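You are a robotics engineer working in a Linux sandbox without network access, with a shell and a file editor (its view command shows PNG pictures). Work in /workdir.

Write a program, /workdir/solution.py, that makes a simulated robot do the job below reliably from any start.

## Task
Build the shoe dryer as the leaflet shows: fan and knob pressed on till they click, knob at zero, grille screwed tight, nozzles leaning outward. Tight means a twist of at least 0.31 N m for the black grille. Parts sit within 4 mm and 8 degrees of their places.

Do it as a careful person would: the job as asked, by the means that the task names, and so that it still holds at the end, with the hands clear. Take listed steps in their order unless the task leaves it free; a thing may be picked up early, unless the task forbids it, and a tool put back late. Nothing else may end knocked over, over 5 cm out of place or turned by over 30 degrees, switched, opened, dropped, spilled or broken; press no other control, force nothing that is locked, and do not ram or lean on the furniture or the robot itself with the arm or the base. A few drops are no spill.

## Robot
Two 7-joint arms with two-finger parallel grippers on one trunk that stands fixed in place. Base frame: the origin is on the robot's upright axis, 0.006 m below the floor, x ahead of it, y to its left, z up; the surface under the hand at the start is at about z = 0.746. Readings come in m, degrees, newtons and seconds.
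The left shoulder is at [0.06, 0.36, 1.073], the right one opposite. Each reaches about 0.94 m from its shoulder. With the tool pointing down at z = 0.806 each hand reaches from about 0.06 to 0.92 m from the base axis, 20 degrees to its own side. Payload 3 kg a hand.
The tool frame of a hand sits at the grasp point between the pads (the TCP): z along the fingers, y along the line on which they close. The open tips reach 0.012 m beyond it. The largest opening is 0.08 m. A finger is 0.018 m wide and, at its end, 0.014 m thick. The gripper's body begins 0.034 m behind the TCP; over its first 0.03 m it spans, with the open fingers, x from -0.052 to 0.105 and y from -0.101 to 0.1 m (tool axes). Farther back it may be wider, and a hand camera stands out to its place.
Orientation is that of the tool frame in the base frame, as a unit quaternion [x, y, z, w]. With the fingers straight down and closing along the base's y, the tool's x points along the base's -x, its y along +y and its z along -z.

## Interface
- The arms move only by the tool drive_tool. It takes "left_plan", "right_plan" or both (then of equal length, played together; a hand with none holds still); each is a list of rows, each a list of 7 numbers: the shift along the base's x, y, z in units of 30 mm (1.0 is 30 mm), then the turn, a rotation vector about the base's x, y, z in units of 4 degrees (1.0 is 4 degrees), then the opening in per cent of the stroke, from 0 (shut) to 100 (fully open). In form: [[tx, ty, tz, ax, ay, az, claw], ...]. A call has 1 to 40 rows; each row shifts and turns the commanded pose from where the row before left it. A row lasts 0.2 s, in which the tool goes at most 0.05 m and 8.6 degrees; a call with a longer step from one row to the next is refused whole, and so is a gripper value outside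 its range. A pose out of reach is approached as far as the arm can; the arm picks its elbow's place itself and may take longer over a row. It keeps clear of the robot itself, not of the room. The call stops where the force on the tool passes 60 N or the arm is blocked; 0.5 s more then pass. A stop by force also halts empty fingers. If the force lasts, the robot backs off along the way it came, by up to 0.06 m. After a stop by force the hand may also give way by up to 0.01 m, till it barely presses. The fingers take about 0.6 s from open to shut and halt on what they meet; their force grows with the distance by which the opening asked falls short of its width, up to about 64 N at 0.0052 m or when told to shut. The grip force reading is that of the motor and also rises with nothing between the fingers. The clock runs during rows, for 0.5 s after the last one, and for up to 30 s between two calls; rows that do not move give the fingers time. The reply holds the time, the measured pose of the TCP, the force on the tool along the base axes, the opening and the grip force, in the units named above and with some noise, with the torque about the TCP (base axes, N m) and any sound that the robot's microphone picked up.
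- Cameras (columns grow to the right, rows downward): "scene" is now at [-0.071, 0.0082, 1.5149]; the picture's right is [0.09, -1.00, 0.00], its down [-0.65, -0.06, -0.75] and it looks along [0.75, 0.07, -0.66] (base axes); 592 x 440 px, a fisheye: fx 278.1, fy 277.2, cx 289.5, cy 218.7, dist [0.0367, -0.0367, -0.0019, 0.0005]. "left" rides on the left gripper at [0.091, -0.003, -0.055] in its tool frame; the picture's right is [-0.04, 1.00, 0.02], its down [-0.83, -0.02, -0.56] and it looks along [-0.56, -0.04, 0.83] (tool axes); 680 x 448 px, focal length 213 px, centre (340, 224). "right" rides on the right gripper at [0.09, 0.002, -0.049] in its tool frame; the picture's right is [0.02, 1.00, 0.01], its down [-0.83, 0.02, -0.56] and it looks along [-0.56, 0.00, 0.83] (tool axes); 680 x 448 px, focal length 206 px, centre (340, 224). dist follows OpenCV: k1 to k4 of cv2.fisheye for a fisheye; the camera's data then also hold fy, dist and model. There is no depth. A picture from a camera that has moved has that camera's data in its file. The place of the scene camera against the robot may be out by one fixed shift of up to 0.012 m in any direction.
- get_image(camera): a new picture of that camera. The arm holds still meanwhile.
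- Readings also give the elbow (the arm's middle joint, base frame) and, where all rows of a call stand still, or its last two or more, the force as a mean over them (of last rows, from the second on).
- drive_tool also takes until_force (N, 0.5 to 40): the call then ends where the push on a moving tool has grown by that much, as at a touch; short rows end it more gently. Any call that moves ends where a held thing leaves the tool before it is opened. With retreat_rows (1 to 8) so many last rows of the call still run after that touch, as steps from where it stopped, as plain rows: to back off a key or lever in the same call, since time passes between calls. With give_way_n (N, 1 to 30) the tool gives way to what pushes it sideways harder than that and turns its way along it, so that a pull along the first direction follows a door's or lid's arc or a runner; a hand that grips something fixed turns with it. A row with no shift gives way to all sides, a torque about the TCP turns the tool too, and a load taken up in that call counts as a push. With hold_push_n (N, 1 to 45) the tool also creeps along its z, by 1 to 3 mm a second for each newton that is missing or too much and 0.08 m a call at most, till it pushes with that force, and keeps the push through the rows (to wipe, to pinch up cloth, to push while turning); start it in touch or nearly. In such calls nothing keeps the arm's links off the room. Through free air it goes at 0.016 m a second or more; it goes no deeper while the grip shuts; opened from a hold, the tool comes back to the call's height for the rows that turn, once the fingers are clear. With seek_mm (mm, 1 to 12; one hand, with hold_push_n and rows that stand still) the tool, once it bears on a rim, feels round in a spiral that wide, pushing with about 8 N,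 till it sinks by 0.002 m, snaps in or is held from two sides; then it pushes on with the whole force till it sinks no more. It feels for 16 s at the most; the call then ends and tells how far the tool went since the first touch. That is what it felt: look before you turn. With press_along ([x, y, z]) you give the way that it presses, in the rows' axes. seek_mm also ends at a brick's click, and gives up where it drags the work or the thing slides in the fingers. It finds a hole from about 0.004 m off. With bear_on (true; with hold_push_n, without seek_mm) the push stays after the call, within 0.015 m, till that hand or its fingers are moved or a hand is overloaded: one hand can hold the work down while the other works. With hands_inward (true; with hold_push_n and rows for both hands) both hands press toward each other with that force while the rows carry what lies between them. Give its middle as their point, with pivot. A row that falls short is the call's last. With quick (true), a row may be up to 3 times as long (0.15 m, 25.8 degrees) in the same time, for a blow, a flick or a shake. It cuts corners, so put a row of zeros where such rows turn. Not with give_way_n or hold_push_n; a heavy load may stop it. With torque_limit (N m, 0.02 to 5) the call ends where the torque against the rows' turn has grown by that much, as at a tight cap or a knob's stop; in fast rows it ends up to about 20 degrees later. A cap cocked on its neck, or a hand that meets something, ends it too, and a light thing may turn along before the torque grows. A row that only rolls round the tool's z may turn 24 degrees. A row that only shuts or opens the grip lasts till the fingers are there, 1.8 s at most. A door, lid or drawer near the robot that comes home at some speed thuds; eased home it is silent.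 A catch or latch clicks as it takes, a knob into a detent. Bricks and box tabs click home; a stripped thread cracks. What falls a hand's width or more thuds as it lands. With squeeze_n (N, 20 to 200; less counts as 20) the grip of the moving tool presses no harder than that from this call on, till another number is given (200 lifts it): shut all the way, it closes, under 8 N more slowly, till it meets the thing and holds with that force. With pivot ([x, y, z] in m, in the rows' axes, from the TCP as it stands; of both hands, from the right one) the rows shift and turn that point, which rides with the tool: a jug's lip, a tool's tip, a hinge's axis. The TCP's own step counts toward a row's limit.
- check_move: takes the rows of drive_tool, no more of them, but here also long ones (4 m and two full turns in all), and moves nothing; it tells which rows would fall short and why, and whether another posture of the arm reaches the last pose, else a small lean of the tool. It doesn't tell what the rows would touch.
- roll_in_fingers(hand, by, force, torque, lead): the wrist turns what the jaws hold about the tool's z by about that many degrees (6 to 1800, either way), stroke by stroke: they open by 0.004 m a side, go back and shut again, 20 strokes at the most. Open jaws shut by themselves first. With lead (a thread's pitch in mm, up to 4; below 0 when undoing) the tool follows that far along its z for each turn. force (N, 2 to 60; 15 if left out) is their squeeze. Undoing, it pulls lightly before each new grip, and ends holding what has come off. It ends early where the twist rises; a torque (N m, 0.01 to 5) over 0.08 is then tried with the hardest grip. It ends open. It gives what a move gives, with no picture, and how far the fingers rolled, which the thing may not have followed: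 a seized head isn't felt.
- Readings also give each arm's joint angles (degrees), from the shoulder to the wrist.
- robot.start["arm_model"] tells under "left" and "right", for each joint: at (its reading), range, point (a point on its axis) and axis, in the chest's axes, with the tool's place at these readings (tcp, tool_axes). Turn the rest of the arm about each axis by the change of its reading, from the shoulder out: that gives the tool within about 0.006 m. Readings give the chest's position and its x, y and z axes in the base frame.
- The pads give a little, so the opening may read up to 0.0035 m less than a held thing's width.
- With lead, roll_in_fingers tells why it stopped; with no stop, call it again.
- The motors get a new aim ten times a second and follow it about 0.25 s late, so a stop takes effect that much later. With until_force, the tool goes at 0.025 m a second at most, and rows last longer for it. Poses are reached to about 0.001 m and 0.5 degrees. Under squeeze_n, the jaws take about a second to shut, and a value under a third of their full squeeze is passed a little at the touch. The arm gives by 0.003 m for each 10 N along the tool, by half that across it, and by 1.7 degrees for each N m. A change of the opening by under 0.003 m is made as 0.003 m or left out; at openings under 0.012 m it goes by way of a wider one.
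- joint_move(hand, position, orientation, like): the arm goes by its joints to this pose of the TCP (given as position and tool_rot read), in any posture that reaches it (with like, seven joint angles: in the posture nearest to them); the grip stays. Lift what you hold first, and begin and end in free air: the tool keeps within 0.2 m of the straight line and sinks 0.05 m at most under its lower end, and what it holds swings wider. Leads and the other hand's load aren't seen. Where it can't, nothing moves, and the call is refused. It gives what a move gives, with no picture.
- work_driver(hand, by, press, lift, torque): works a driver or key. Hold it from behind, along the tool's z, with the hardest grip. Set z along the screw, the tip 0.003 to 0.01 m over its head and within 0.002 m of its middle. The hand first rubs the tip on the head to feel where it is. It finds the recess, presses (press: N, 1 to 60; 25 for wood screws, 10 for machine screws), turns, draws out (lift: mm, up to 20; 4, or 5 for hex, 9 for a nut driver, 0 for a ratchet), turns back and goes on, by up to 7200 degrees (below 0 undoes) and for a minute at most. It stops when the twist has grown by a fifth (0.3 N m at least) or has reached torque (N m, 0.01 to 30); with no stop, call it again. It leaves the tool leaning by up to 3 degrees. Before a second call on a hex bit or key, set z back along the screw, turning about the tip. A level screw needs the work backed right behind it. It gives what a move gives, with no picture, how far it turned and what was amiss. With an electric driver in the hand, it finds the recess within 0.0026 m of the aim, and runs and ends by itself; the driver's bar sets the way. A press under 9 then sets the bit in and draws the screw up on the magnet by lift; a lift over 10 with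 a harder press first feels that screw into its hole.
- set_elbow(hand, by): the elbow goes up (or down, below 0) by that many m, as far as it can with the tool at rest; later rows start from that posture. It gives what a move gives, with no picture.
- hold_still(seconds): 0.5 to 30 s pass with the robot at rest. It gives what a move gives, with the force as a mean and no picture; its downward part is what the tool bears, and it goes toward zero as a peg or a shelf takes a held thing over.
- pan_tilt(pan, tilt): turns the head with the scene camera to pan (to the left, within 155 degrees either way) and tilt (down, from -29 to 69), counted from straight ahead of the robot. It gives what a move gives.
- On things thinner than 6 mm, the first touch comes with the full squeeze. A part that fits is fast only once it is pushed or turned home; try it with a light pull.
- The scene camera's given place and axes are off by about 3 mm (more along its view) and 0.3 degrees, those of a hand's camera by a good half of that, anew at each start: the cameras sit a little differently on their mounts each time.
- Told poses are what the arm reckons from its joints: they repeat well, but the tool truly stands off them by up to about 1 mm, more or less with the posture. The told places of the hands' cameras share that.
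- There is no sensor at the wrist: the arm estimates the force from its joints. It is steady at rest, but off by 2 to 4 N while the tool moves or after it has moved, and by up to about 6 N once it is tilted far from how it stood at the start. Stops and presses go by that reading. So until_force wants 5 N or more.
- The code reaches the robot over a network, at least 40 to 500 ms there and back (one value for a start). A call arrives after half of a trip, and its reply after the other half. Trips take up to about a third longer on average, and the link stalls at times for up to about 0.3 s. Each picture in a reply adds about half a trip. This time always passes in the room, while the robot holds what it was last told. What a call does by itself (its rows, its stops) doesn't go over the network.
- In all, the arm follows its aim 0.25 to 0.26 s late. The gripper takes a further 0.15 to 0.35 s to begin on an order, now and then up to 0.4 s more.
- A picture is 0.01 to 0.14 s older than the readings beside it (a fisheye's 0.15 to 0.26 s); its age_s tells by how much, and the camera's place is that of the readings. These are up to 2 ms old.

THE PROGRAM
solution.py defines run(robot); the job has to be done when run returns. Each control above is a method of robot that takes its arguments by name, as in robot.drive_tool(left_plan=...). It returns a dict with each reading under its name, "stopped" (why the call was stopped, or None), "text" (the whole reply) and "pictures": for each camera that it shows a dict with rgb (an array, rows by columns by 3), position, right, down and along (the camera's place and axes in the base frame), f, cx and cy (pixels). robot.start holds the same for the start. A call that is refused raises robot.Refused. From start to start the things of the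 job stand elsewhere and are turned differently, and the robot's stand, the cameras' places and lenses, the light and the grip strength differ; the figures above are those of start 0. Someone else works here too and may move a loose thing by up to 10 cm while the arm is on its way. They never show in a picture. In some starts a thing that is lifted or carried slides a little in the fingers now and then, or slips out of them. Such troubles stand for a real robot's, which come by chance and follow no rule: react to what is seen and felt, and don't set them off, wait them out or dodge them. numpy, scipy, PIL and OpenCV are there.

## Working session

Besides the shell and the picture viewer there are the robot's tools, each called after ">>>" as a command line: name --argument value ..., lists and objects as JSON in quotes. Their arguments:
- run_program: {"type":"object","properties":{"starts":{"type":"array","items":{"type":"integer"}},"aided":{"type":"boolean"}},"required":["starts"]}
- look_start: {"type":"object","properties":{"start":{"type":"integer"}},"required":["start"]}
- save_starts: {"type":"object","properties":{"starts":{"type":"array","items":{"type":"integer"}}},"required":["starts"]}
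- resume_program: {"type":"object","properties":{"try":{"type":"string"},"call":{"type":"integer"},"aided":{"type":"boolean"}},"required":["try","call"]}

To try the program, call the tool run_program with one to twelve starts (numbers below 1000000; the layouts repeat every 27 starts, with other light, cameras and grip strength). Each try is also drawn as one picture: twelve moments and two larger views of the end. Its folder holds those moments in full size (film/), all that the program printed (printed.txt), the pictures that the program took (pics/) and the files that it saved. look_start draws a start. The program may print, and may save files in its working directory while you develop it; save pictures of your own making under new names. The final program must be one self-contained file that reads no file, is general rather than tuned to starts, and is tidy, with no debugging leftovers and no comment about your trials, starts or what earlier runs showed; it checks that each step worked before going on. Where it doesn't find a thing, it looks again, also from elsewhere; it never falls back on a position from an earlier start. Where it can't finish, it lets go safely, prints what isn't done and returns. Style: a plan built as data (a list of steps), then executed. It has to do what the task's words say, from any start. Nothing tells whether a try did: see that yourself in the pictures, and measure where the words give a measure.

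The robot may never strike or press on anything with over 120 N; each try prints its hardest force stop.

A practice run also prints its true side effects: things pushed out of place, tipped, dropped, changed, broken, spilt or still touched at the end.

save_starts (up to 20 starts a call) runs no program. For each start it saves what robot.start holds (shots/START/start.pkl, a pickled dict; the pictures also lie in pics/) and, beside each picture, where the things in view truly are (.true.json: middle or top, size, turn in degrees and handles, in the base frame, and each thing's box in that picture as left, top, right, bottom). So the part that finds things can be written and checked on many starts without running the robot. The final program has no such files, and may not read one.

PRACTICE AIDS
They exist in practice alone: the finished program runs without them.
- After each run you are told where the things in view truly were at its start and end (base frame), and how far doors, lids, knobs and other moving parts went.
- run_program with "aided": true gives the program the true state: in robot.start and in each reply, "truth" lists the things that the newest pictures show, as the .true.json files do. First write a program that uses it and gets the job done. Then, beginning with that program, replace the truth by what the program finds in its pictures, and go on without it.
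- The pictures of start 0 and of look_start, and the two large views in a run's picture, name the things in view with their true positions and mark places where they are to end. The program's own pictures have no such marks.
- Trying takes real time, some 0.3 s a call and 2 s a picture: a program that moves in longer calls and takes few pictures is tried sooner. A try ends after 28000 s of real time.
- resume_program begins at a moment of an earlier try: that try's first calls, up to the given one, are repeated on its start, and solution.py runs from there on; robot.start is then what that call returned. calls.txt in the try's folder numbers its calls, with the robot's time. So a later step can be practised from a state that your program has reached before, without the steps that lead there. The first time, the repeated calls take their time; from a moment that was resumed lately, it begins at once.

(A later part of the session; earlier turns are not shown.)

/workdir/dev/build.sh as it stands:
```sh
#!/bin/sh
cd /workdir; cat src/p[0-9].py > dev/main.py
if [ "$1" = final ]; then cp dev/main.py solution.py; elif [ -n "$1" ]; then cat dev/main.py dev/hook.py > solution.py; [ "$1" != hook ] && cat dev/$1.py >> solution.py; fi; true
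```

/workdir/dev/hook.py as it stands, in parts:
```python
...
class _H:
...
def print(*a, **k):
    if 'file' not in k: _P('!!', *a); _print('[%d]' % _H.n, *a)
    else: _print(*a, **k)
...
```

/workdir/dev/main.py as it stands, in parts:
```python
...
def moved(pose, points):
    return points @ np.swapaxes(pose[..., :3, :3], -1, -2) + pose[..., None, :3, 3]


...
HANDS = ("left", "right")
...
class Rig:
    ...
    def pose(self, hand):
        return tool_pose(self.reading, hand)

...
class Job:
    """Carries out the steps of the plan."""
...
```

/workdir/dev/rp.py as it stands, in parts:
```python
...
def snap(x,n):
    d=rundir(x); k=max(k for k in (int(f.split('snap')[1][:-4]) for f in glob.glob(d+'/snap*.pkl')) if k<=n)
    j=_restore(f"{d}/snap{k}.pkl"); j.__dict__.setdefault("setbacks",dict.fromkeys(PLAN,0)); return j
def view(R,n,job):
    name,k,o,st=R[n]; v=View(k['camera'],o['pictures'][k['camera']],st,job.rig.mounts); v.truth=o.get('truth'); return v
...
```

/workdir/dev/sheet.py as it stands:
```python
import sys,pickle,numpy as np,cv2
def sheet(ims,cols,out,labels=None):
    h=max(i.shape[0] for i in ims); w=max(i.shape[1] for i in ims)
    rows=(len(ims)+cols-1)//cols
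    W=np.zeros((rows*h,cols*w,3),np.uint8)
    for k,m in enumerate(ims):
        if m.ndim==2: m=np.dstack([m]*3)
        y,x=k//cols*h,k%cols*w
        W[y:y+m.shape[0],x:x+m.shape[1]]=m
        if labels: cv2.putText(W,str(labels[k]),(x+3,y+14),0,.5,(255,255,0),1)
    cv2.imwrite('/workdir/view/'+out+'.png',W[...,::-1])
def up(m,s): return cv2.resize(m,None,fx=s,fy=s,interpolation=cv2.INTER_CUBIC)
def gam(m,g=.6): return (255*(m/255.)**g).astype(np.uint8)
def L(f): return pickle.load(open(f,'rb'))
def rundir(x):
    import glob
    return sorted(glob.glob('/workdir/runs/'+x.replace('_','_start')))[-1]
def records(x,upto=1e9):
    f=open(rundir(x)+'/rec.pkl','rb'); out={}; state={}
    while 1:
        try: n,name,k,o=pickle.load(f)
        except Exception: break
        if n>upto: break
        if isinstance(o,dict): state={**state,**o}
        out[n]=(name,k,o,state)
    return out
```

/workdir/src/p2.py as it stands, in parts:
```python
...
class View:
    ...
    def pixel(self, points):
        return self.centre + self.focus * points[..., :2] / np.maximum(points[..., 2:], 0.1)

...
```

>>> run_program --starts '[260,268,295]'

```text
start 260: the program ran to its end; ended at 1608 s after 845 calls; force stops 0; side effects: none; picture: runs/085_start260/film.png
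truly, at the start (base frame, m): shoe dryer base middle [0.7, 0.027, 0.778], turned -98.0 degrees; short black duct middle [0.84, -0.372, 0.753], turned -106.0 degrees; teal nozzle middle [0.842, 0.375, 0.796], turned 80.0 degrees; short black duct middle [0.813, -0.194, 0.784], turned -94.0 degrees; teal nozzle middle [0.771, 0.388, 0.796], turned 80.0 degrees; long white duct middle [0.788, -0.267, 0.812], turned 28.0 degrees; teal nozzle middle [0.822, 0.263, 0.796], turned -100.0 degrees; long white duct middle [0.724, -0.354, 0.812], turned 100.0 degrees; teal nozzle middle [0.751, 0.276, 0.796], turned -100.0 degrees; yellow charcoal cartridge middle [0.732, -0.296, 0.77], turned 36.0 degrees; yellow charcoal cartridge middle [0.562, -0.303, 0.77], turned -98.0 degrees; blue filter middle [0.696, 0.439, 0.755], turned 35.0 degrees; white fan wheel middle [0.604, -0.205, 0.76], turned -98.0 degrees; black grille middle [0.607, 0.243, 0.764], turned 42.0 degrees; orange timer knob middle [0.692, 0.361, 0.756], turned 33.0 degrees; duct board middle [0.673, -0.252, 0.749], turned -98.0 degrees
truly, at the end (base frame, m): shoe dryer base middle [0.7, 0.028, 0.778], turned -98.0 degrees; short black duct middle [0.641, 0.116, 0.833], turned 82.0 degrees; teal nozzle middle [0.642, 0.129, 0.9], turned 82.0 degrees; short black duct middle [0.619, -0.042, 0.833], turned -98.0 degrees; teal nozzle middle [0.618, -0.055, 0.9], turned -98.0 degrees; long white duct middle [0.76, -0.061, 0.861], turned 82.0 degrees; teal nozzle middle [0.784, 0.11, 0.956], turned 82.0 degrees; long white duct middle [0.781, 0.097, 0.861], turned -99.0 degrees; teal nozzle middle [0.758, -0.074, 0.956], turned -98.0 degrees; yellow charcoal cartridge middle [0.69, -0.053, 0.787], turned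 -77.0 degrees; yellow charcoal cartridge middle [0.711, 0.107, 0.787], turned -41.0 degrees; blue filter middle [0.701, 0.027, 0.803], turned 82.0 degrees; black grille middle [0.7, 0.028, 0.812], turned 10.0 degrees; orange timer knob middle [0.624, 0.038, 0.804], turned -98.0 degrees
[223] knob: the knob is not where it was
[358] first long duct: the part has left the fingers
[514] first high nozzle: the left arm stopped: out of reach
[582] second high nozzle: the nozzle is not where it was
[845] The shoe dryer is built.
[845] time 1607.8 cpu 189

start 268: the program ran to its end; ended at 1364 s after 781 calls; force stops 0; side effects: none; picture: runs/085_start268/film.png
truly, at the start (base frame, m): shoe dryer base middle [0.646, 0.284, 0.77], turned -81.0 degrees; short black duct middle [0.779, 0.012, 0.777], turned -50.0 degrees; teal nozzle middle [0.711, 0.676, 0.789], turned 111.0 degrees; short black duct middle [0.794, 0.106, 0.777], turned 137.0 degrees; teal nozzle middle [0.644, 0.651, 0.789], turned 111.0 degrees; long white duct middle [0.851, -0.05, 0.805], turned -173.0 degrees; teal nozzle middle [0.752, 0.568, 0.789], turned -69.0 degrees; long white duct middle [0.828, -0.186, 0.744], turned 179.0 degrees; teal nozzle middle [0.684, 0.542, 0.789], turned -69.0 degrees; yellow charcoal cartridge middle [0.856, 0.06, 0.755], turned 69.0 degrees; yellow charcoal cartridge middle [0.612, -0.091, 0.762], turned -80.0 degrees; blue filter middle [0.473, 0.607, 0.747], turned -110.0 degrees; white fan wheel middle [0.622, 0.017, 0.752], turned -80.0 degrees; black grille middle [0.42, 0.489, 0.747], turned -80.0 degrees; orange timer knob middle [0.579, 0.622, 0.748], turned 63.0 degrees; duct board middle [0.704, -0.008, 0.741], turned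 -80.0 degrees
truly, at the end (base frame, m): shoe dryer base middle [0.647, 0.284, 0.77], turned -81.0 degrees; short black duct middle [0.563, 0.353, 0.826], turned 98.0 degrees; teal nozzle middle [0.705, 0.388, 0.951], turned 95.0 degrees; short black duct middle [0.588, 0.192, 0.826], turned 98.0 degrees; teal nozzle middle [0.732, 0.201, 0.951], turned -82.0 degrees; long white duct middle [0.706, 0.375, 0.855], turned 97.0 degrees; teal nozzle middle [0.561, 0.366, 0.894], turned 99.0 degrees; long white duct middle [0.73, 0.214, 0.855], turned 98.0 degrees; teal nozzle middle [0.59, 0.179, 0.894], turned -82.0 degrees; yellow charcoal cartridge middle [0.659, 0.203, 0.78], turned -130.0 degrees; yellow charcoal cartridge middle [0.635, 0.364, 0.78], turned -101.0 degrees; blue filter middle [0.647, 0.284, 0.795], turned -151.0 degrees; black grille middle [0.647, 0.284, 0.804], turned 94.0 degrees; orange timer knob middle [0.569, 0.272, 0.796], turned -81.0 degrees
[276] second cartridge: the left hand has met something
[645] first low nozzle: the fingers did not close on the part
[781] The shoe dryer is built.
[781] time 1364.2 cpu 152

start 295: the program ran to its end; ended at 1236 s after 759 calls; force stops 0; side effects: none; picture: runs/085_start295/film.png
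truly, at the start (base frame, m): shoe dryer base middle [0.646, 0.284, 0.77], turned -81.0 degrees; short black duct middle [0.779, 0.012, 0.777], turned -50.0 degrees; teal nozzle middle [0.711, 0.676, 0.789], turned 111.0 degrees; short black duct middle [0.794, 0.106, 0.777], turned 137.0 degrees; teal nozzle middle [0.643, 0.651, 0.789], turned 111.0 degrees; long white duct middle [0.851, -0.049, 0.805], turned -173.0 degrees; teal nozzle middle [0.752, 0.568, 0.789], turned -69.0 degrees; long white duct middle [0.832, -0.169, 0.744], turned -175.0 degrees; teal nozzle middle [0.684, 0.543, 0.789], turned -69.0 degrees; yellow charcoal cartridge middle [0.856, 0.06, 0.755], turned 69.0 degrees; yellow charcoal cartridge middle [0.612, -0.091, 0.762], turned -80.0 degrees; blue filter middle [0.473, 0.607, 0.747], turned -110.0 degrees; white fan wheel middle [0.622, 0.017, 0.752], turned -80.0 degrees; black grille middle [0.42, 0.489, 0.747], turned -80.0 degrees; orange timer knob middle [0.579, 0.623, 0.748], turned 63.0 degrees; duct board middle [0.704, -0.008, 0.741], turned -80.0 degrees
truly, at the end (base frame, m): shoe dryer base middle [0.646, 0.284, 0.77], turned -81.0 degrees; short black duct middle [0.561, 0.353, 0.826], turned 100.0 degrees; teal nozzle middle [0.702, 0.388, 0.951], turned 99.0 degrees; short black duct middle [0.587, 0.192, 0.826], turned -81.0 degrees; teal nozzle middle [0.732, 0.202, 0.951], turned -81.0 degrees; long white duct middle [0.704, 0.375, 0.855], turned 99.0 degrees; teal nozzle middle [0.558, 0.366, 0.894], turned 100.0 degrees; long white duct middle [0.73, 0.214, 0.855], turned 99.0 degrees; teal nozzle middle [0.59, 0.179, 0.894], turned -80.0 degrees; yellow charcoal cartridge middle [0.658, 0.203, 0.78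], turned -116.0 degrees; yellow charcoal cartridge middle [0.633, 0.365, 0.78], turned -110.0 degrees; blue filter middle [0.646, 0.284, 0.795], turned -146.0 degrees; black grille middle [0.646, 0.284, 0.804], turned 95.0 degrees; orange timer knob middle [0.568, 0.271, 0.796], turned -82.0 degrees
[309] second cartridge: the left hand has met something
[759] The shoe dryer is built.
[759] time 1236.0 cpu 152
```

```bash
cd /workdir; cat > dev/peek.py <<'E'
import numpy as np
def run(robot):
    print(robot.start['text'][:1500])
    for c in ('left','right','scene'):
        r=robot.get_image(camera=c)
        print(c,[(t['name'],t['centre'],t.get('tilt')) for t in r.get('truth') or []])
E
cp dev/peek.py solution.py
```

```text
(no output)
```

>>> resume_program --try "083_start295" --call 215 --aided true

```text
start 295: the program ran to its end; ended at 380 s after 3 calls; force stops 0; side effects: none; picture: runs/086_start295/film.png
truly, at the start (base frame, m): shoe dryer base middle [0.646, 0.284, 0.77], turned -81.0 degrees; short black duct middle [0.779, 0.012, 0.777], turned -50.0 degrees; teal nozzle middle [0.711, 0.676, 0.789], turned 111.0 degrees; short black duct middle [0.794, 0.106, 0.777], turned 137.0 degrees; teal nozzle middle [0.643, 0.651, 0.789], turned 111.0 degrees; long white duct middle [0.851, -0.049, 0.805], turned -173.0 degrees; teal nozzle middle [0.752, 0.568, 0.789], turned -69.0 degrees; long white duct middle [0.832, -0.169, 0.744], turned -175.0 degrees; teal nozzle middle [0.684, 0.543, 0.789], turned -69.0 degrees; yellow charcoal cartridge middle [0.856, 0.06, 0.755], turned 69.0 degrees; yellow charcoal cartridge middle [0.612, -0.091, 0.762], turned -80.0 degrees; blue filter middle [0.473, 0.607, 0.747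], turned -110.0 degrees; white fan wheel middle [0.622, 0.017, 0.752], turned -80.0 degrees; black grille middle [0.42, 0.489, 0.747], turned -80.0 degrees; orange timer knob middle [0.579, 0.623, 0.748], turned 63.0 degrees; duct board middle [0.704, -0.008, 0.741], turned -80.0 degrees
truly, at the end (base frame, m): shoe dryer base middle [0.645, 0.284, 0.77], turned -81.0 degrees; short black duct middle [0.779, 0.012, 0.777], turned -50.0 degrees; teal nozzle middle [0.711, 0.676, 0.789], turned 111.0 degrees; short black duct middle [0.794, 0.106, 0.777], turned 137.0 degrees; teal nozzle middle [0.643, 0.651, 0.789], turned 111.0 degrees; long white duct middle [0.851, -0.049, 0.805], turned -173.0 degrees; teal nozzle middle [0.752, 0.569, 0.789], turned -69.0 degrees; long white duct middle [0.832, -0.169, 0.744], turned -175.0 degrees; teal nozzle middle [0.684, 0.543, 0.789], turned -69.0 degrees; yellow charcoal cartridge middle [0.856, 0.06, 0.755], turned 69.0 degrees; yellow charcoal cartridge middle [0.612, -0.091, 0.762], turned -80.0 degrees; blue filter middle [0.646, 0.284, 0.795], turned -143.0 degrees; black grille middle [0.645, 0.284, 0.804], turned 95.0 degrees
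ow: [-0.061, 0.3442, 1.376]
right_position: [0.3405, -0.3099, 1.0898]
right_tool_rot: [-0.001, 1.0, 0.001, -0.002]
right_contact_force: [-0.8, -1.4, -0.6]
right_torque: [0.22, 0.0, 0.03]
right_gripper_width: 0.0799
right_gripper_force: 0.1
right_joint angles: [9.9, -51.0, 0.1, 158.8, 0.3, 72.4, 9.9]
right_elbow: [-0.1309, -0.393, 1.3361]
left joints allow a turn about the tool's z of: [350.0, -90.0]
chest position: [0.0003, 0.0001, 1.073]
chest axes: [[1.0, 0.0001, -0.0003], [-0.0001, 1.0, 0.0], [0.0003, 0.0, 1.0]]
head pan, tilt: [36.1, 49.4]
left [('shoe dryer base', [0.645, 0.284, 0.77], 0), ('short black duct', [0.779, 0.012, 0.777], 0), ('teal nozzle', [0.711, 0.676, 0.789], 0), ('short black duct', [0.794, 0.106, 0.777], 0), ('teal nozzle', [0.643, 0.651, 0.789], 0), ('long white duct', [0.851, -0.049, 0.805], 0), ('teal nozzle', [0.752, 0.569, 0.789], 0), ('long white duct', [0.832, -0.169, 0.744], 90), ('teal nozzle', [0.684, 0.543, 0.789], 0), ('yellow charcoal cartridge', [0.856, 0.06, 0.755], 0), ('yellow charcoal cartridge', [0.612, -0.091, 0.762], 0), ('blue filter', [0.646, 0.284, 0.795], 0), ('white fan wheel', [0.645, 0.284, 0.773], 0), ('black grille', [0.645, 0.284, 0.804], 0)]
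right [('shoe dryer base', [0.645, 0.284, 0.77], 0), ('short black duct', [0.779, 0.012, 0.777], 0), ('teal nozzle', [0.711, 0.676, 0.789], 0), ('short black duct', [0.794, 0.106, 0.777], 0), ('teal nozzle', [0.643, 0.651, 0.789], 0), ('long white duct', [0.851, -0.049, 0.805], 0), ('teal nozzle', [0.752, 0.569, 0.789], 0), ('long white duct', [0.832, -0.169, 0.744], 90), ('teal nozzle', [0.684, 0.543, 0.789], 0), ('yellow charcoal cartridge', [0.856, 0.06, 0.755], 0), ('yellow charcoal cartridge', [0.612, -0.091, 0.762], 0), ('blue filter', [0.646, 0.284, 0.795], 0), ('white fan wheel', [0.645, 0.284, 0.773], 0), ('black grille', [0.645, 0.284, 0.804], 0)]
scene [('shoe dryer base', [0.645, 0.284, 0.77], 0), ('short black duct', [0.779, 0.012, 0.777], 0), ('teal nozzle', [0.711, 0.676, 0.789], 0), ('short black duct', [0.794, 0.106, 0.777], 0), ('teal nozzle', [0.643, 0.651, 0.789], 0), ('long white duct', [0.851, -0.049, 0.805], 0), ('teal nozzle', [0.752, 0.569, 0.789], 0), ('long white duct', [0.832, -0.169, 0.744], 90), ('teal nozzle', [0.684, 0.543, 0.789], 0), ('yellow charcoal cartridge', [0.856, 0.06, 0.755], 0), ('yellow charcoal cartridge', [0.612, -0.091, 0.762], 0), ('blue filter', [0.646, 0.284, 0.795], 0), ('black grille', [0.645, 0.284, 0.804], 0)]
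```

```bash
cd /workdir; ls runs/086_start295 runs/086_start295/pics runs/086_start295/film | tr '\n' ' '; head -c 900 runs/086_start295/printed.txt; wc -l runs/086_start295/calls.txt
```

```text
runs/086_start295: calls.txt film film.png pics printed.txt solution.py  runs/086_start295/film: 00_0s.png 01_18s.png 02_38s.png 03_56s.png 04_74s.png 05_126s.png 06_148s.png 07_185s.png 08_223s.png 09_270s.png 10_348s.png 11_380s.png  runs/086_start295/pics: 252_left.json 252_left.png 253_right.json 253_right.png 254_scene.json 254_scene.png time_s: 379.4
left_position: [0.3404, 0.5947, 1.0898]
left_tool_rot: [0.872, -0.49, 0.001, 0.0]
left_contact_force: [0.1, 1.0, 0.5]
left_torque: [-0.15, 0.06, -0.08]
left_gripper_width: 0.0799
left_gripper_force: 0.0
left_joint angles: [-19.8, -35.5, -18.1, 148.0, -11.2, 66.4, 91.2]
left_elbow: [-0.061, 0.3442, 1.376]
right_position: [0.3405, -0.3099, 1.0898]
right_tool_rot: [-0.001, 1.0, 0.001, -0.002]
right_contact_force: [-0.8, -1.4, -0.6]
right_torque: [0.22, 0.0, 0.03]
right_gripper_width: 0.0799
right_gripper_force: 0.1
right_joint angles: [9.9, -51.0, 0.1, 158.8, 0.3, 72.4, 9.9]
right_elbow: [-0.1309, -0.393, 1.3361]
left joints allow a turn about the tool's z of: [350.0, -90.0]
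chest position: [0.0003, 0.0001, 1.073]
chest axes: [[1.0, 0.0001, -0.0003], [-0.0001, 1.0, 0.0], [0.0003, 0.0, 1.0]]
head pan, tilt: [36.1, 49.4]
left [('shoe dryer base', [0.645, 0.284, 0.77], 0), ('shor218 runs/086_start295/calls.txt
```

View /workdir/runs/086_start295/film.png

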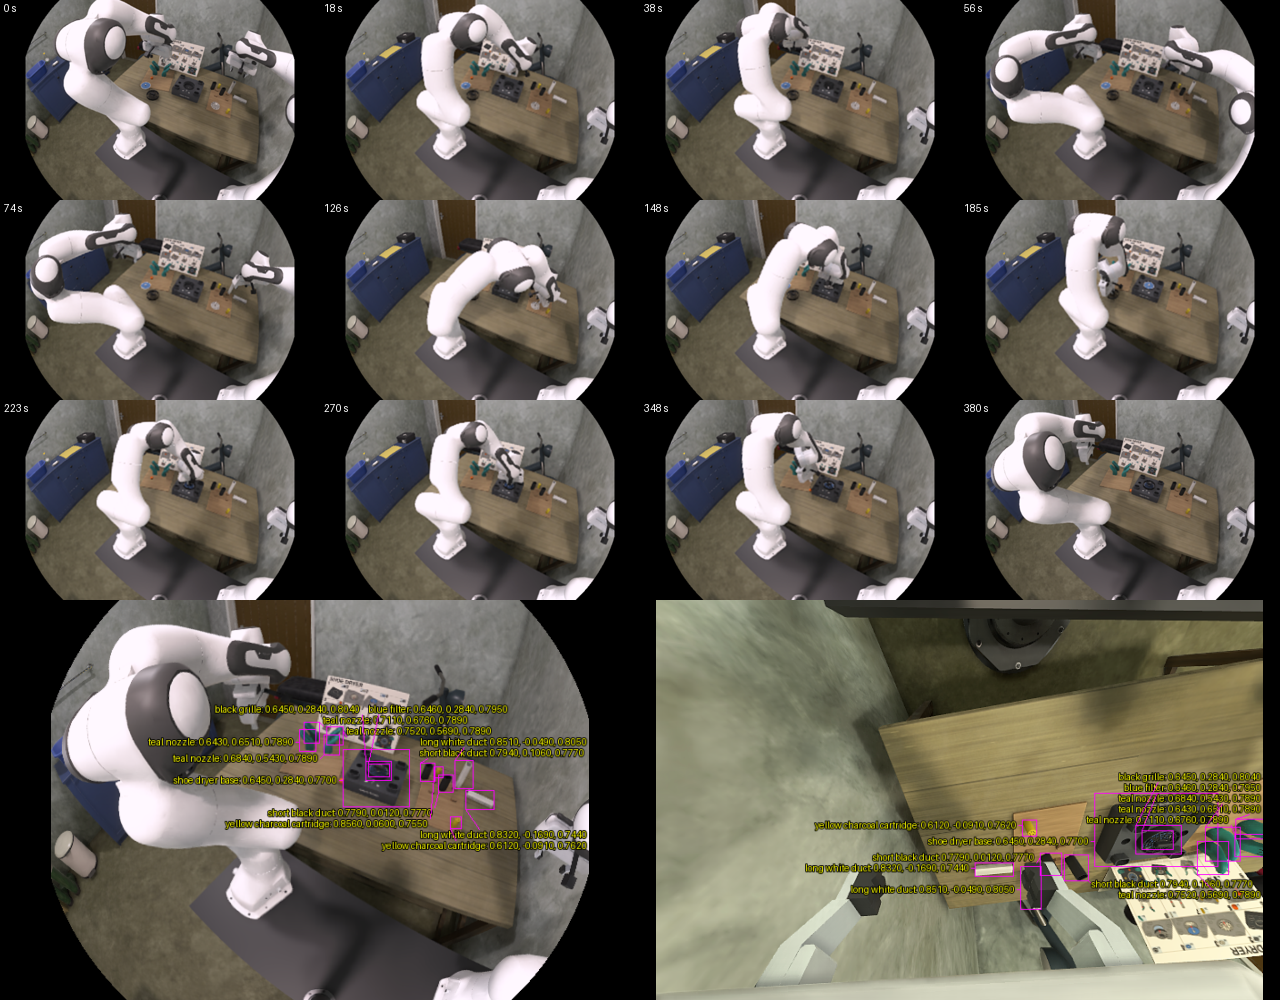

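```bash
cd /workdir; grep "== STEP" runs/085_start295/log.txt | head -5; n=$(grep "== STEP knob 0" runs/085_start295/log.txt | awk '{print $6}'); cat > dev/r.py <<E
_H.resume='/workdir/runs/085_start295/snap$n.pkl'
_pr = Job.prepare; _cnt = [0]
def _prep(self, step, setbacks):
    if not _cnt[0]:
        _H.n = 215
        self.rig.reading = dict(self.rig.robot.start); self.rig.aim = {h: self.rig.pose(h) for h in HANDS}; self.rig.asked = {h: 80 for h in HANDS}
        self.scene.loose = [t for t in self.scene.loose if t.shape.name != 'knob']; self.concern = np.array([570., 400, 800]); setbacks = self.setbacks[step] = 1
    _cnt[0] += 1
    if _cnt[0] > 5 or step.name != 'knob': raise SystemExit
    _pr(self, step, setbacks)
Job.prepare = _prep
E
dev/build.sh r; cat src/p3.py
```

```text
== STEP fan 0 call 0 t 0 cpu 0
== STEP filter 0 call 90 t 151.0 cpu 43
== STEP grille 0 call 111 t 175.5 cpu 45
== STEP knob 0 call 182 t 313.5 cpu 48
== STEP first cartridge 0 call 265 t 440.4 cpu 78


# ------------------------------------------------------------------------------------------------------ the arms

SIDE = {"left": 1, "right": -1}
OTHER = {"left": "right", "right": "left"}
DOWN = turn(y=180)
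UPPER_ARM, FOREARM, WRIST = (82.5, 0, 316), (-82.5, 0, 384), (-88, 0, 207)
# Joints 1, 2, 4, 5, 6 and 7, all counted right-handed; joint 3 stays at zero. The limits keep clear of singular postures.
LIMITS = {"left": np.array([(-95, -60, 36, -150, 15, -112), (95, 92, 165, 150, 165, 202)]),
          "right": np.array([(-95, -60, 36, -150, 15, -202), (95, 92, 165, 150, 165, 112)])}
# Boxes in the tool frame: a finger from its pad outward; the body, the camera and the wrist.
FINGER = np.array([((-9, 0, -7), (9, 14, 12)), ((-10, 3, -20), (10, 20, -7)), ((-11, 9, -34), (11, 27, -18))])
BODY = np.array([((-21, -101, -60), (21, 101, -34)), ((-31, -102, -100), (31, 102, -55)),
                 ((-52, -17, -78), (-21, 17, -35)), ((21, -10, -100), (76, 10, -48)), ((76, -22, -85), (106, 22, -39)),
                 ((-46, -46, -260), (46, 46, -100))])
PLATE = np.array([((-45, 60, -180), (45, 120, 40))])  # the forearm's inner side, in the frame of joint 5


def shoulder(hand):
    return np.array([60, 360 * SIDE[hand], 1073])


def parked(hand, home):
    """Where a hand waits while the other one works on a base that stands at home."""
    return shift(340, SIDE[hand] * (310 + max(0, SIDE[hand] * home[1, 3])), 1090) @ DOWN


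def links(hand, joints):
    """The frames of the elbow, the wrist and the tool."""
    q = np.moveaxis(joints, -1, 0)
    elbow = shift(*shoulder(hand)) @ turn(z=q[0]) @ turn(y=q[1]) @ shift(*UPPER_ARM)
    wrist = elbow @ turn(y=q[2]) @ shift(*FOREARM)
    return elbow, wrist, wrist @ turn(z=q[3]) @ turn(y=q[4]) @ shift(*WRIST) @ turn(z=q[5])


def posture(hand, poses):
    """Joint angles that bring the tool to these poses, or as near as may be, and the strain: infinite out of reach."""
    upper, fore, along = norm(UPPER_ARM), norm(FOREARM), poses[..., :3, 2]
    upper_slant, fore_slant = (np.arctan2(link[0], link[2]) for link in (UPPER_ARM, FOREARM))
    low, high = LIMITS[hand]
    flange = poses[..., :3, 3] - WRIST[2] * along - shoulder(hand)
    wrist = flange * 0.87
    for _ in range(12):
        span = norm(wrist, axis=-1)
        bend = np.arccos(np.clip((span ** 2 - upper ** 2 - fore ** 2) / (2 * upper * fore), -1, 0.99))
        swing = np.arctan2(wrist[..., 1], wrist[..., 0])
        lift = np.arccos(wrist[..., 2] / span) - np.arctan2(fore * np.sin(bend), upper + fore * np.cos(bend))
        pitch = lift + bend - fore_slant
        forearm = np.stack([np.sin(pitch) * np.cos(swing), np.sin(pitch) * np.sin(swing), np.cos(pitch)], -1)
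        aside = forearm - (forearm * along).sum(-1, keepdims=True) * along
        miss = flange + WRIST[0] * aside / (norm(aside, axis=-1, keepdims=True) + 1e-9) - wrist
        wrist = wrist + 0.8 * miss
    hinge = np.stack([-np.sin(swing), np.cos(swing), 0 * swing], -1)
    rest = np.stack([np.cross(hinge, forearm), hinge, forearm], -2) @ poses[..., :3, :3]
    joints = np.degrees(np.stack([swing, lift - upper_slant, bend + upper_slant - fore_slant,
                                  np.arctan2(rest[..., 1, 2], rest[..., 0, 2]), np.arccos(np.clip(rest[..., 2, 2], -1, 1)),
                                  np.arctan2(rest[..., 2, 1], -rest[..., 2, 0])], -1))
    middle = (low + high) / 2
    joints = (joints - middle + 180) % 360 - 180 + middle
    room = np.minimum(joints - low, high - joints)
    strain = (ramp(room, 25, 0) ** 2).sum(-1) + 0.002 * abs(joints[..., 5]) + 0.003 * abs(joints[..., 3])
    return joints, np.where((room.min(-1) > 0) & (norm(miss, axis=-1) < 1), strain, np.inf)


def box_points(boxes, spacing):
    points = []
    for low, high in boxes:
        grid = lattice(*(np.linspace(a, b, int(np.ceil((b - a) / spacing)) + 1) for a, b in zip(low, high)))
        points.append(grid[((grid == low) | (grid == high)).sum(1) > 1])
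    return np.concatenate(points)


FINGER_POINTS, BODY_POINTS, PLATE_POINTS = box_points(FINGER, 10), box_points(BODY, 22), box_points(PLATE, 45)


def finger_points(opening):
    one = FINGER_POINTS + np.multiply.outer(opening, (0, 0.5, 0))[..., None, :]
    return np.concatenate([one, one * (1, -1, 1)], -2)


def plate_points(hand, joints):
    return moved(links(hand, joints)[1] @ turn(z=joints[..., 3]), PLATE_POINTS * (1, -SIDE[hand], 1))


def raised(tool, height):
    """The tool so much higher, by the way that leaves alone what is between its open pads."""
    up = (0, 0, 1) - tool[..., :3, 1] * tool[..., 2:3, 1]
    return shift(*(height * up / np.maximum(up[..., 2:], 0.5)).T) @ tool


def gaps_to_gripper(points, opening):
    """How near points in the tool frame come to the fingers and to the rest of the gripper."""
    def gap(boxes, spots):
        return np.min([np.maximum(low - spots, spots - high).max(-1).min(-1) for low, high in boxes], 0)

    folded = points.copy()
    folded[..., 1] = abs(points[..., 1]) - opening / 2
    return gap(FINGER, folded), gap(BODY, points)


class Terrain:
    """The height of the table and of the things on it, as maps widened by several margins."""
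    CORNER, CELL, SIZE = np.array([0, -900]), 2, (700, 1000)

    def __init__(self, things, table, bumps=(), home=np.eye(4)):
        self.home = home
        heights = np.full(self.SIZE, table, np.float32)
        for points in [*(moved(thing.pose, thing.shape.skin) for thing in things), *bumps]:
            np.maximum.at(heights, self.cells(points), points[:, 2])
        self.maps = {margin: cv2.dilate(heights, cv2.getStructuringElement(cv2.MORPH_ELLIPSE, (margin + 1,) * 2))
                     for margin in (2, 6, 12, 24)}
        self.maps[60] = cv2.dilate(self.maps[24], np.ones((31, 31)))

    def swept(self):
        """The terrain as it stands in the way of hands that come together from the sides."""
        other = copy(self)
        other.maps = {margin: cv2.dilate(heights, np.ones((21, 161))) for margin, heights in self.maps.items()}
        return other

    def cells(self, points):
        return tuple(np.clip(((points[..., k] - self.CORNER[k]) / self.CELL).astype(int), 0, self.SIZE[k] - 1) for k in (0, 1))

    def headroom(self, points, margin):
        return (points[..., 2] - self.maps[margin][self.cells(points)]).min(-1)

    def arm_headroom(self, hand, joints):
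        axis = moved(links(hand, joints)[1], -np.linspace(0, FOREARM, 9))
        return np.minimum(self.headroom(axis, 60) - 65, self.headroom(plate_points(hand, joints), 24))

    def lowest_of_arm(self, hand, pose):
        """Where the forearm has most likely touched something, with the tool at this pose."""
        points = plate_points(hand, posture(hand, pose)[0])[:, None]
        return points[self.headroom(points, 60).argmin()] + (0, 0, 20)

    def has_room(self, hand, joints):
        """Whether the wrist can rise past the other hand and keeps within the table's width, beyond which nothing is known."""
        _, wrist, tool = links(hand, joints)
        points = np.stack([link[..., :3, 3] for link in (wrist, tool @ shift(z=-WRIST[2]))], -2)
        apart = norm(np.maximum(points - parked(OTHER[hand], self.home)[:3, 3] - (0, 0, 70), (-np.inf, -np.inf, 0)), axis=-1)
        return ((abs(moved(inv(self.home), points)[..., 1]) < 640) & (apart > 200)).all(-1)

    def cost(self, hand, poses, openings):
        """How awkward it is for the hand to stand at these poses with open fingers; infinite where it can't."""
        joints, cost = posture(hand, poses)
        for some in np.array_split(np.flatnonzero(cost < np.inf), len(poses) // 2000 + 1):
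            if len(some):
                fingers, body = (np.hstack([moved(poses[some], points), moved(raised(poses[some], 25), points[..., ::3, :])])
                                 for points in (finger_points(openings[some]), BODY_POINTS))
                arm = self.arm_headroom(hand, joints[some])
                free = ((self.headroom(fingers, 2) > 0.5) & (self.headroom(body, 6) > 3) & (arm > 0)
                        & self.has_room(hand, joints[some]))
                tight = (1.5 * ramp(self.headroom(fingers, 6), 2, 0) + 0.5 * ramp(self.headroom(fingers, 12), 2, 0)
                         + ramp(self.headroom(body, 12), 12, 3) + 0.5 * ramp(self.headroom(body, 24), 15, 3)
                         + 2 * ramp(arm, 20, 0))
                cost[some] += np.where(free, tight + 3 * abs(poses[some, 2, 1]), np.inf)
        return cost

    def lifted(self, hand, poses, points):
        """The poses of a path, raised in one arch to carry the arm and these points of the tool frame over everything."""
        height, arm = poses[:, 2, 3], self.arm_headroom(hand, posture(hand, poses)[0])
        lack = np.maximum(25 - self.headroom(moved(poses, points), 24), 10 - arm)
        needed = cv2.dilate(height + np.maximum(lack, 0), np.ones((3, 1)))[:, 0]
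        needed = np.minimum(np.maximum.accumulate(needed), np.maximum.accumulate(needed[::-1])[::-1])
        return within_reach(hand, shift(z=needed - height) @ poses)

    def path(self, hand, start, goal, points, loaded):
        """Tool poses along which the joints go evenly. A load goes round in front of tall things, to stay low."""
        first, last = posture(hand, np.array([start, goal]))[0]
        count = int(max(abs(last - first) / (2, 2, 2, 5, 5, 8))) + 2
        poses = links(hand, np.linspace(first, last, max(count, 20 * loaded)))[2]
        poses[0], poses[-1] = start, goal
        paths = {0: self.lifted(hand, poses, points)}
        for depth in (60, 110, 160) * loaded:
            path = self.lifted(hand, shift(x=-depth * np.sin(np.linspace(0, np.pi, len(poses)))) @ poses, points)
            joints, strain = posture(hand, path[1:-1])
            if strain.max() < np.inf and self.has_room(hand, joints).all() and (inv(self.home) @ path)[:, 0, 3].min() > -200:
                paths[depth] = path
        return paths[min(paths, key=lambda depth: paths[depth][:, 2, 3].mean() + paths[depth][:, 2, 3].max() + depth / 4)]


def within_reach(hand, poses):
    """The poses, drawn in toward the shoulder where the arm is too short."""
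    return links(hand, posture(hand, poses)[0])[2]


# ---------------------------------------------------------------------------------------------- grips and routes

def pokes(part):
    """Tool poses, upright and leaning every way, in which the shut fingertips rest on top of the part."""
    skin = moved(part.pose, part.shape.skin)
    crest = skin[np.argmax(skin[:, 2] - 0.25 * norm(skin[:, :2] - part.middle[:2], axis=1))]
    about, lean = lattice(range(0, 360, 15), (-30, -15, 0, 15, 30, 45, 60)).T
    return shift(*crest) @ turn(z=about) @ turn(y=180 + lean) @ shift(9 * np.sign(lean), 0, -12)


class Grips:
    """All the ways to hold a shape: the tool's pose in the shape's frame, the width held and how poor a hold it is."""
    SLACK = 9

    def __init__(self, shape):
        found = []
        for place, width, beyond, turns, poorness in shape.kind.holds:
            for vector, tilt in product(turns, range(-170, 190, 10 if len(turns) > 2 else 5)):
                pose = shift(*np.multiply(place, shape.scale)) @ turn(*vector) @ turn(y=180 + tilt) @ shift(z=beyond - 12)
                fingers, body = gaps_to_gripper(moved(inv(pose), shape.skin[:1500]), width * shape.scale + 3)
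                if fingers > -1 and body > 3:
                    lean = angle(pose[:3, 2], DOWN[:3, 2])
                    found.append((pose, width * shape.scale, poorness, (lean / 40) ** 2 + lean / 20 + max(0, pose[2, 0])))
        self.poses, self.widths, self.poorness, self.askew = map(np.array, zip(*found))
        self.openings = self.widths + self.SLACK
        self.shape, self.clashes = shape, {}

    def costs(self, places, terrain, allowed):
        """The cost of each grip for each hand with the shape at each of these poses, where allowed(hand, tools)."""
        tools = np.asarray(places)[:, None] @ self.poses
        costs = np.full((len(places), 2, len(self.poses)), np.inf)
        for k, hand in enumerate(HANDS):
            place, grip = np.nonzero(allowed(hand, tools))
            costs[place, k, grip] = terrain.cost(hand, tools[place, grip], self.openings[grip])
        return costs

    def clash(self, taken):
        """For each grip, how much it is in the way of the other hand at the grip taken."""
        if taken not in self.clashes:
            others = inv(self.poses[taken]) @ self.poses
            tips, knuckles = gaps_to_gripper(moved(others, finger_points(self.openings)), self.openings[taken])
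            bodies = np.min([knuckles, *gaps_to_gripper(moved(others, BODY_POINTS), self.openings[taken])], 0)
            self.clashes[taken] = np.where((tips > 6) & (bodies > 15), ramp(tips, 20, 6) + 2 * ramp(bodies, 45, 15), np.inf)
        return self.clashes[taken]


def from_above(hand, tools):
    return (tools[..., 2, 2] < -0.25) & (abs(tools[..., 2, 1]) < 0.7)


def from_own_side(hand, tools):
    return (SIDE[hand] * tools[..., 1, 2] < -0.35) & (tools[..., 2, 2] < 0.1) & (tools[..., 0, 2] > -0.3)


@dataclass(frozen=True)
class Move:
    action: str        # pick, set_down, hand_over, insert, draw, drag or rake
    hand: str
    grip: int
    place: np.ndarray  # the part's pose


class Router:
    """Works back from a part's seats to the cheapest chain of moves that brings a loose part there."""

    def __init__(self, grips, action, seats, terrain):
        self.grips, self.terrain = grips, terrain
        costs = grips.costs(seats, terrain, from_above) + grips.askew + grips.poorness
        self.cost = costs.min(0)
        self.chain = {(h, g): [Move(action, HANDS[h], g, seats[s])] for (h, g), s in np.ndenumerate(costs.argmin(0))}

    def by_table(self, places, costs):
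        """Yields the cost and the chain for each grip from which the part can be set down and picked anew."""
        onward = (costs + self.cost).reshape(len(places), -1).min(1)
        total = costs + onward[:, None, None] + 0.3 * self.grips.askew + 4
        for (h, g), p in np.ndenumerate(total.argmin(0)):
            yield h, g, total[p, h, g], [Move("set_down", HANDS[h], g, places[p])]

    def by_air(self, places, costs):
        """Yields the cost and the chain for each grip from which the other hand can take the part."""
        for taker, hand in enumerate(HANDS):
            onward = costs[:, taker] + self.cost[taker]
            for taken in np.argsort(onward.min(0))[:40]:
                total = costs[:, 1 - taker] + onward[:, taken, None] + self.grips.clash(taken) + 5
                for g in np.flatnonzero(total.min(0) < np.inf):
                    p = total[:, g].argmin()
                    yield 1 - taker, g, total[p, g], [Move("hand_over", hand, taken, places[p]), *self.chain[taker, taken]]

    def extend(self, table, air):
        """Allows one more change of grip, at the given places and costs on the table and in the air."""
        for h, g, cost, chain in [*self.by_table(*table), *self.by_air(*air)]:
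            if cost + self.grips.poorness[g] < self.cost[h, g]:
                self.cost[h, g], self.chain[h, g] = cost + self.grips.poorness[g], chain

    def route(self, parts, picks, on_table, in_air):
        """The part to take, of those with the costs picks, and its moves; None where there is no way."""
        stations = None
        for limit in (6, 14, np.inf):
            total = picks + self.cost
            if total.min() < limit:
                p, h, g = np.unravel_index(total.argmin(), total.shape)
                return parts[p], [Move("pick", HANDS[h], g, parts[p].pose), *self.chain[h, g]]
            stations = stations or [(on_table, self.grips.costs(on_table, self.terrain, from_above)),
                                    (in_air, self.grips.costs(in_air, self.terrain.swept(), from_own_side))]
            self.extend(*stations)
        return None
```

>>> resume_program --try "083_start295" --call 215 --aided true

```text
start 295: the program ran to its end; ended at 715 s after 165 calls; force stops 0; side effects: none; picture: runs/087_start295/film.png
truly, at the start (base frame, m): shoe dryer base middle [0.646, 0.284, 0.77], turned -81.0 degrees; short black duct middle [0.779, 0.012, 0.777], turned -50.0 degrees; teal nozzle middle [0.711, 0.676, 0.789], turned 111.0 degrees; short black duct middle [0.794, 0.106, 0.777], turned 137.0 degrees; teal nozzle middle [0.643, 0.651, 0.789], turned 111.0 degrees; long white duct middle [0.851, -0.049, 0.805], turned -173.0 degrees; teal nozzle middle [0.752, 0.568, 0.789], turned -69.0 degrees; long white duct middle [0.832, -0.169, 0.744], turned -175.0 degrees; teal nozzle middle [0.684, 0.543, 0.789], turned -69.0 degrees; yellow charcoal cartridge middle [0.856, 0.06, 0.755], turned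 69.0 degrees; yellow charcoal cartridge middle [0.612, -0.091, 0.762], turned -80.0 degrees; blue filter middle [0.473, 0.607, 0.747], turned -110.0 degrees; white fan wheel middle [0.622, 0.017, 0.752], turned -80.0 degrees; black grille middle [0.42, 0.489, 0.747], turned -80.0 degrees; orange timer knob middle [0.579, 0.623, 0.748], turned 63.0 degrees; duct board middle [0.704, -0.008, 0.741], turned -80.0 degrees
truly, at the end (base frame, m): shoe dryer base middle [0.528, 0.192, 0.77], turned -81.0 degrees; short black duct middle [0.779, 0.012, 0.777], turned -50.0 degrees; teal nozzle middle [0.711, 0.676, 0.789], turned 111.0 degrees; short black duct middle [0.794, 0.106, 0.777], turned 137.0 degrees; teal nozzle middle [0.643, 0.651, 0.789], turned 111.0 degrees; long white duct middle [0.851, -0.049, 0.805], turned -173.0 degrees; teal nozzle middle [0.752, 0.569, 0.789], turned -69.0 degrees; long white duct middle [0.832, -0.169, 0.744], turned -175.0 degrees; teal nozzle middle [0.684, 0.543, 0.789], turned -69.0 degrees; yellow charcoal cartridge middle [0.856, 0.06, 0.755], turned 69.0 degrees; yellow charcoal cartridge middle [0.612, -0.091, 0.762], turned -80.0 degrees; blue filter middle [0.529, 0.192, 0.795], turned -143.0 degrees; black grille middle [0.528, 0.192, 0.804], turned 95.0 degrees; orange timer knob middle [0.548, 0.395, 0.744], turned 2.0 degrees; nozzle board middle [0.623, 0.581, 0.742], turned -69.0 degrees; shoe dryer leaflet middle [0.92, 0.519, 0.864], turned -80.0 degrees
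[330] knob: no hand can bring the part to its seat
[343] knob: no hand can bring the part to its seat
[355] knob: no hand can bring the part to its seat
[368] knob: no hand can bring the part to its seat
[380] knob: no hand can bring the part to its seat
```

```bash
cd /workdir/dev; grep -E "ROUTE|!!|search|follow knob|img.*look_at" ../runs/087_start295/log.txt | cut -c1-140 | head -60; python3 - <<'E'
from sheet import *
R=records('087_295')
for n in sorted(R):
    name,k,o,_=R[n]
    if name=='get_image' and n<345:
        print(n,[(t['centre'],t['tilt'],t['yaw']) for t in o['truth'] if 'knob' in t['name']],end=' | ')
E
```

```text
  221 img left look_around/look_at/look
  223 img left look_around/look_at/look
  226 img left look_around/look_at/look
      search knob (array([547.3, 395.2, 744.4]), '')
  ROUTE base [645.1 283.4 771.6] draw right g149 lean0
  255 img left look_around/look_at/look
  258 img left look_around/look_at/look
  260 img left look_around/look_at/look
      follow knob 0.67 [ 0.5 -0.6  0.1 -0.1 -0.   0.1] err [-0.2 -0.5  0.5] yaw 2 tilt 97.1/100 
  ROUTE base [607.3 240.9 771.6] draw right g149 lean0
  290 img left look_around/look_at/look
  293 img left look_around/look_at/look
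  295 img left look_around/look_at/look
      follow knob 0.81 [-0.1  0.1 -0.  -0.  -0.  -1.4] err [-0.1 -0.4  0.5] yaw 1 tilt 97.1/100 
  ROUTE base [569.2 199.3 771.6] draw right g34 lean0
  325 img left look_around/look_at/look
  328 img left look_around/look_at/look
  330 img left look_around/look_at/look
!! knob: no hand can bring the part to its seat
  338 img left look_around/look_at/look
  341 img left look_around/look_at/look
  343 img left look_around/look_at/look
      search knob (array([547.5, 396.1, 743.6]), 'err [-0.5  1.1 -0.4] yaw 7 tilt 93.4/100')
!! knob: no hand can bring the part to its seat
  350 img left look_around/look_at/look
  352 img left look_around/look_at/look
  355 img left look_around/look_at/look
      search knob (array([548. , 394.8, 743.7]), 'err [ 0.  -0.2 -0.3] yaw 1 tilt 98.5/100')
!! knob: no hand can bring the part to its seat
  363 img left look_around/look_at/look
  365 img left look_around/look_at/look
  368 img left look_around/look_at/look
      search knob (array([548. , 394.4, 744. ]), 'err [ 0.  -0.6 -0. ] yaw -1 tilt 99.7/100')
!! knob: no hand can bring the part to its seat
  375 img left look_around/look_at/look
  377 img left look_around/look_at/look
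  380 img left look_around/look_at/look
      search knob (array([547.8, 394.8, 743.9]), 'err [-0.2 -0.2 -0.1] yaw 0 tilt 98.7/100')
!! knob: no hand can bring the part to its seat
221 [([0.548, 0.395, 0.744], 100, 2.0)] | 223 [([0.548, 0.395, 0.744], 100, 2.0)] | 226 [] | 236 [] | 239 [] | 255 [([0.548, 0.395, 0.744], 100, 2.0)] | 258 [([0.548, 0.395, 0.744], 100, 2.0)] | 260 [([0.548, 0.395, 0.744], 100, 2.0)] | 272 [([0.548, 0.395, 0.744], 100, 2.0)] | 275 [([0.548, 0.395, 0.744], 100, 2.0)] | 290 [] | 293 [([0.548, 0.395, 0.744], 100, 2.0)] | 295 [([0.548, 0.395, 0.744], 100, 2.0)] | 306 [([0.548, 0.395, 0.744], 100, 2.0)] | 309 [([0.548, 0.395, 0.744], 100, 2.0)] | 325 [] | 328 [([0.548, 0.395, 0.744], 100, 2.0)] | 330 [([0.548, 0.395, 0.744], 100, 2.0)] | 338 [([0.548, 0.395, 0.744], 100, 2.0)] | 341 [([0.548, 0.395, 0.744], 100, 2.0)] | 343 [([0.548, 0.395, 0.744], 100, 2.0)] | 
```

```bash
cd /workdir/dev; python3 - <<'E'
from rp import *
R=records('087_295'); job=snap('087_295',215)
ims=[]
for n in (258,328,341,343):
    v=view(R,n,job); uv=v.pixel(moved(v.inward,np.array([548,395,744.])))[0].astype(int)
    ims.append(up(gam(v.rgb,.7)[max(0,uv[1]-35):uv[1]+35,uv[0]-35:uv[0]+35],4))
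sheet(ims,4,'a')
E
grep -n "^def levelled" -A14 ../src/p2.py; grep -n "^def propped" -A6 ../src/p2.py; cat lie.py | head -50; cat kn.py | head -40
```

```text
366:def levelled(thing):
367-    """The thing tipped about its middle to rest flat, unless it is propped."""
368-    tip = slant(thing) * (not propped(thing))
369-    return Thing(thing.shape, shift(*thing.middle) @ turn(*tip) @ shift(*-thing.middle) @ thing.pose)
370-
371-
372-def recognise(guess, views, others, spread):
373-    """The best fit near a guess, of all the turns in which the thing looks alike, and its likeness."""
374-    shape = guess.shape
375-    views = sorted((v for v in views if v.shows(moved(v.inward, guess.middle))[0]),
376-                   key=lambda v: norm(v.told[:3, 3] - guess.middle))[:5]
377-    others = [t for t in others if norm(t.middle - guess.middle) < t.shape.radius + shape.radius + 120]
378-
379-    def best_of(things):
380-        return max(((likeness(thing, views, others) or 0, thing) for thing in things), key=lambda pair: pair[0])
361:def propped(thing):
362-    """Whether the thing leans on something, too far to rest like that on its own."""
363-    return norm(slant(thing)) > 11.5
364-
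365-
366-def levelled(thing):
367-    """The thing tipped about its middle to rest flat, unless it is propped."""
from why import *
def load(x,kind):
    ks=sorted(int(f.split('snap')[1][:-4]) for f in glob.glob(rundir(x)+'/snap*.pkl'))
    n=int([l for l in open(rundir(x)+'/printed.txt') if 'no hand can' in l][1].split(']')[0][1:]); a=max(k for k in ks if k<n)
    R=records(x,n); ns=[m for m in range(a+1,n+1) if R[m][0]=='get_image']; j=snap(x,n); sc=j.scene
    vs=[view(R,m,j) for m in ns]; X,Y,_=j.concern; sc.find_missing(vs,((X-200,X+200),(Y-200,Y+200)),True)
    return j,[t for t in sc.loose if t.shape.name==kind][-1],vs,ns
if __name__=='__main__':
  ims=[];lab=[]
  for x,kind in (('051_117','short duct'),('051_129','long duct')):
    j,p,vs,ns=load(x,kind); sc=j.scene; g=j.grips_of(p.shape)
    print(x,np.round(p.pose,2).tolist(),p.foot-sc.table,p.top-sc.table)
    t=sc.terrain(p,level=min(p.foot,sc.table+8)); why(j,p.pose,t,g)
    print('pick',j.pick_costs([p]).min(2),'pokes',[(t.cost(h,pokes(p),np.zeros(168))<np.inf).sum() for h in HANDS])
    st=j.next_step(); why(j,sc.seat(st,st.turns),sc.terrain(),g)
    ims+=[draw(v,[p]) for v in vs[:2]]; lab+=ns[:2]
  sheet(ims,2,'a',lab)
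from rp import *
for x in sys.argv[1:]:
    L_=open(rundir(x)+'/log.txt').read().split('\n')
    st=[(l,int(l.split('call ')[1].split()[0])) for l in L_ if l.startswith('== STEP')]
    a=[c for l,c in st if 'STEP knob' in l][0]; b=[c for l,c in st if 'first cartridge' in l][0]
    ims=[(int(l.split()[0]),l.split()[3]) for l in L_ if ' img ' in l]
    g=[n for n,c in ims if a<n<=b and 'gauge' in c][0]
    ns=[n for n,c in ims if g<=n<=b]
    j=snap(x,b); R=records(x); s=j.scene; k=s.seated['knob']; step=PLAN[3]; o=x+' kept %.1f'%way(s.seat(step),k.pose)[5]
    for n in ns:
        v=view(R,n,j); t=as_marked(fit(k,[v],s.things(k),(.4,.4,2,.6,.6,2)),[v],s.things(k),lambda tw:0); o+=' %d:%.1f'%(n,way(s.seat(step),t.pose)[5])
    j=snap(x,10**6); s=j.scene; k=s.seated['knob']; vs=[view(R,n,j) for n,c in ims[-3:]]; s.follow(s.base,vs,[],.1)
    t=as_marked(fit(k,vs,s.things(k),(.4,.4,2,.6,.6,2)),vs,s.things(k),lambda tw:0); o+=' end:%.1f'%way(s.seat(step),t.pose)[5]
    print(o,'seek' if any('seek' in l and a<int(l.split()[0])<b for l in L_ if 'seek' in l) else '',flush=True)
```

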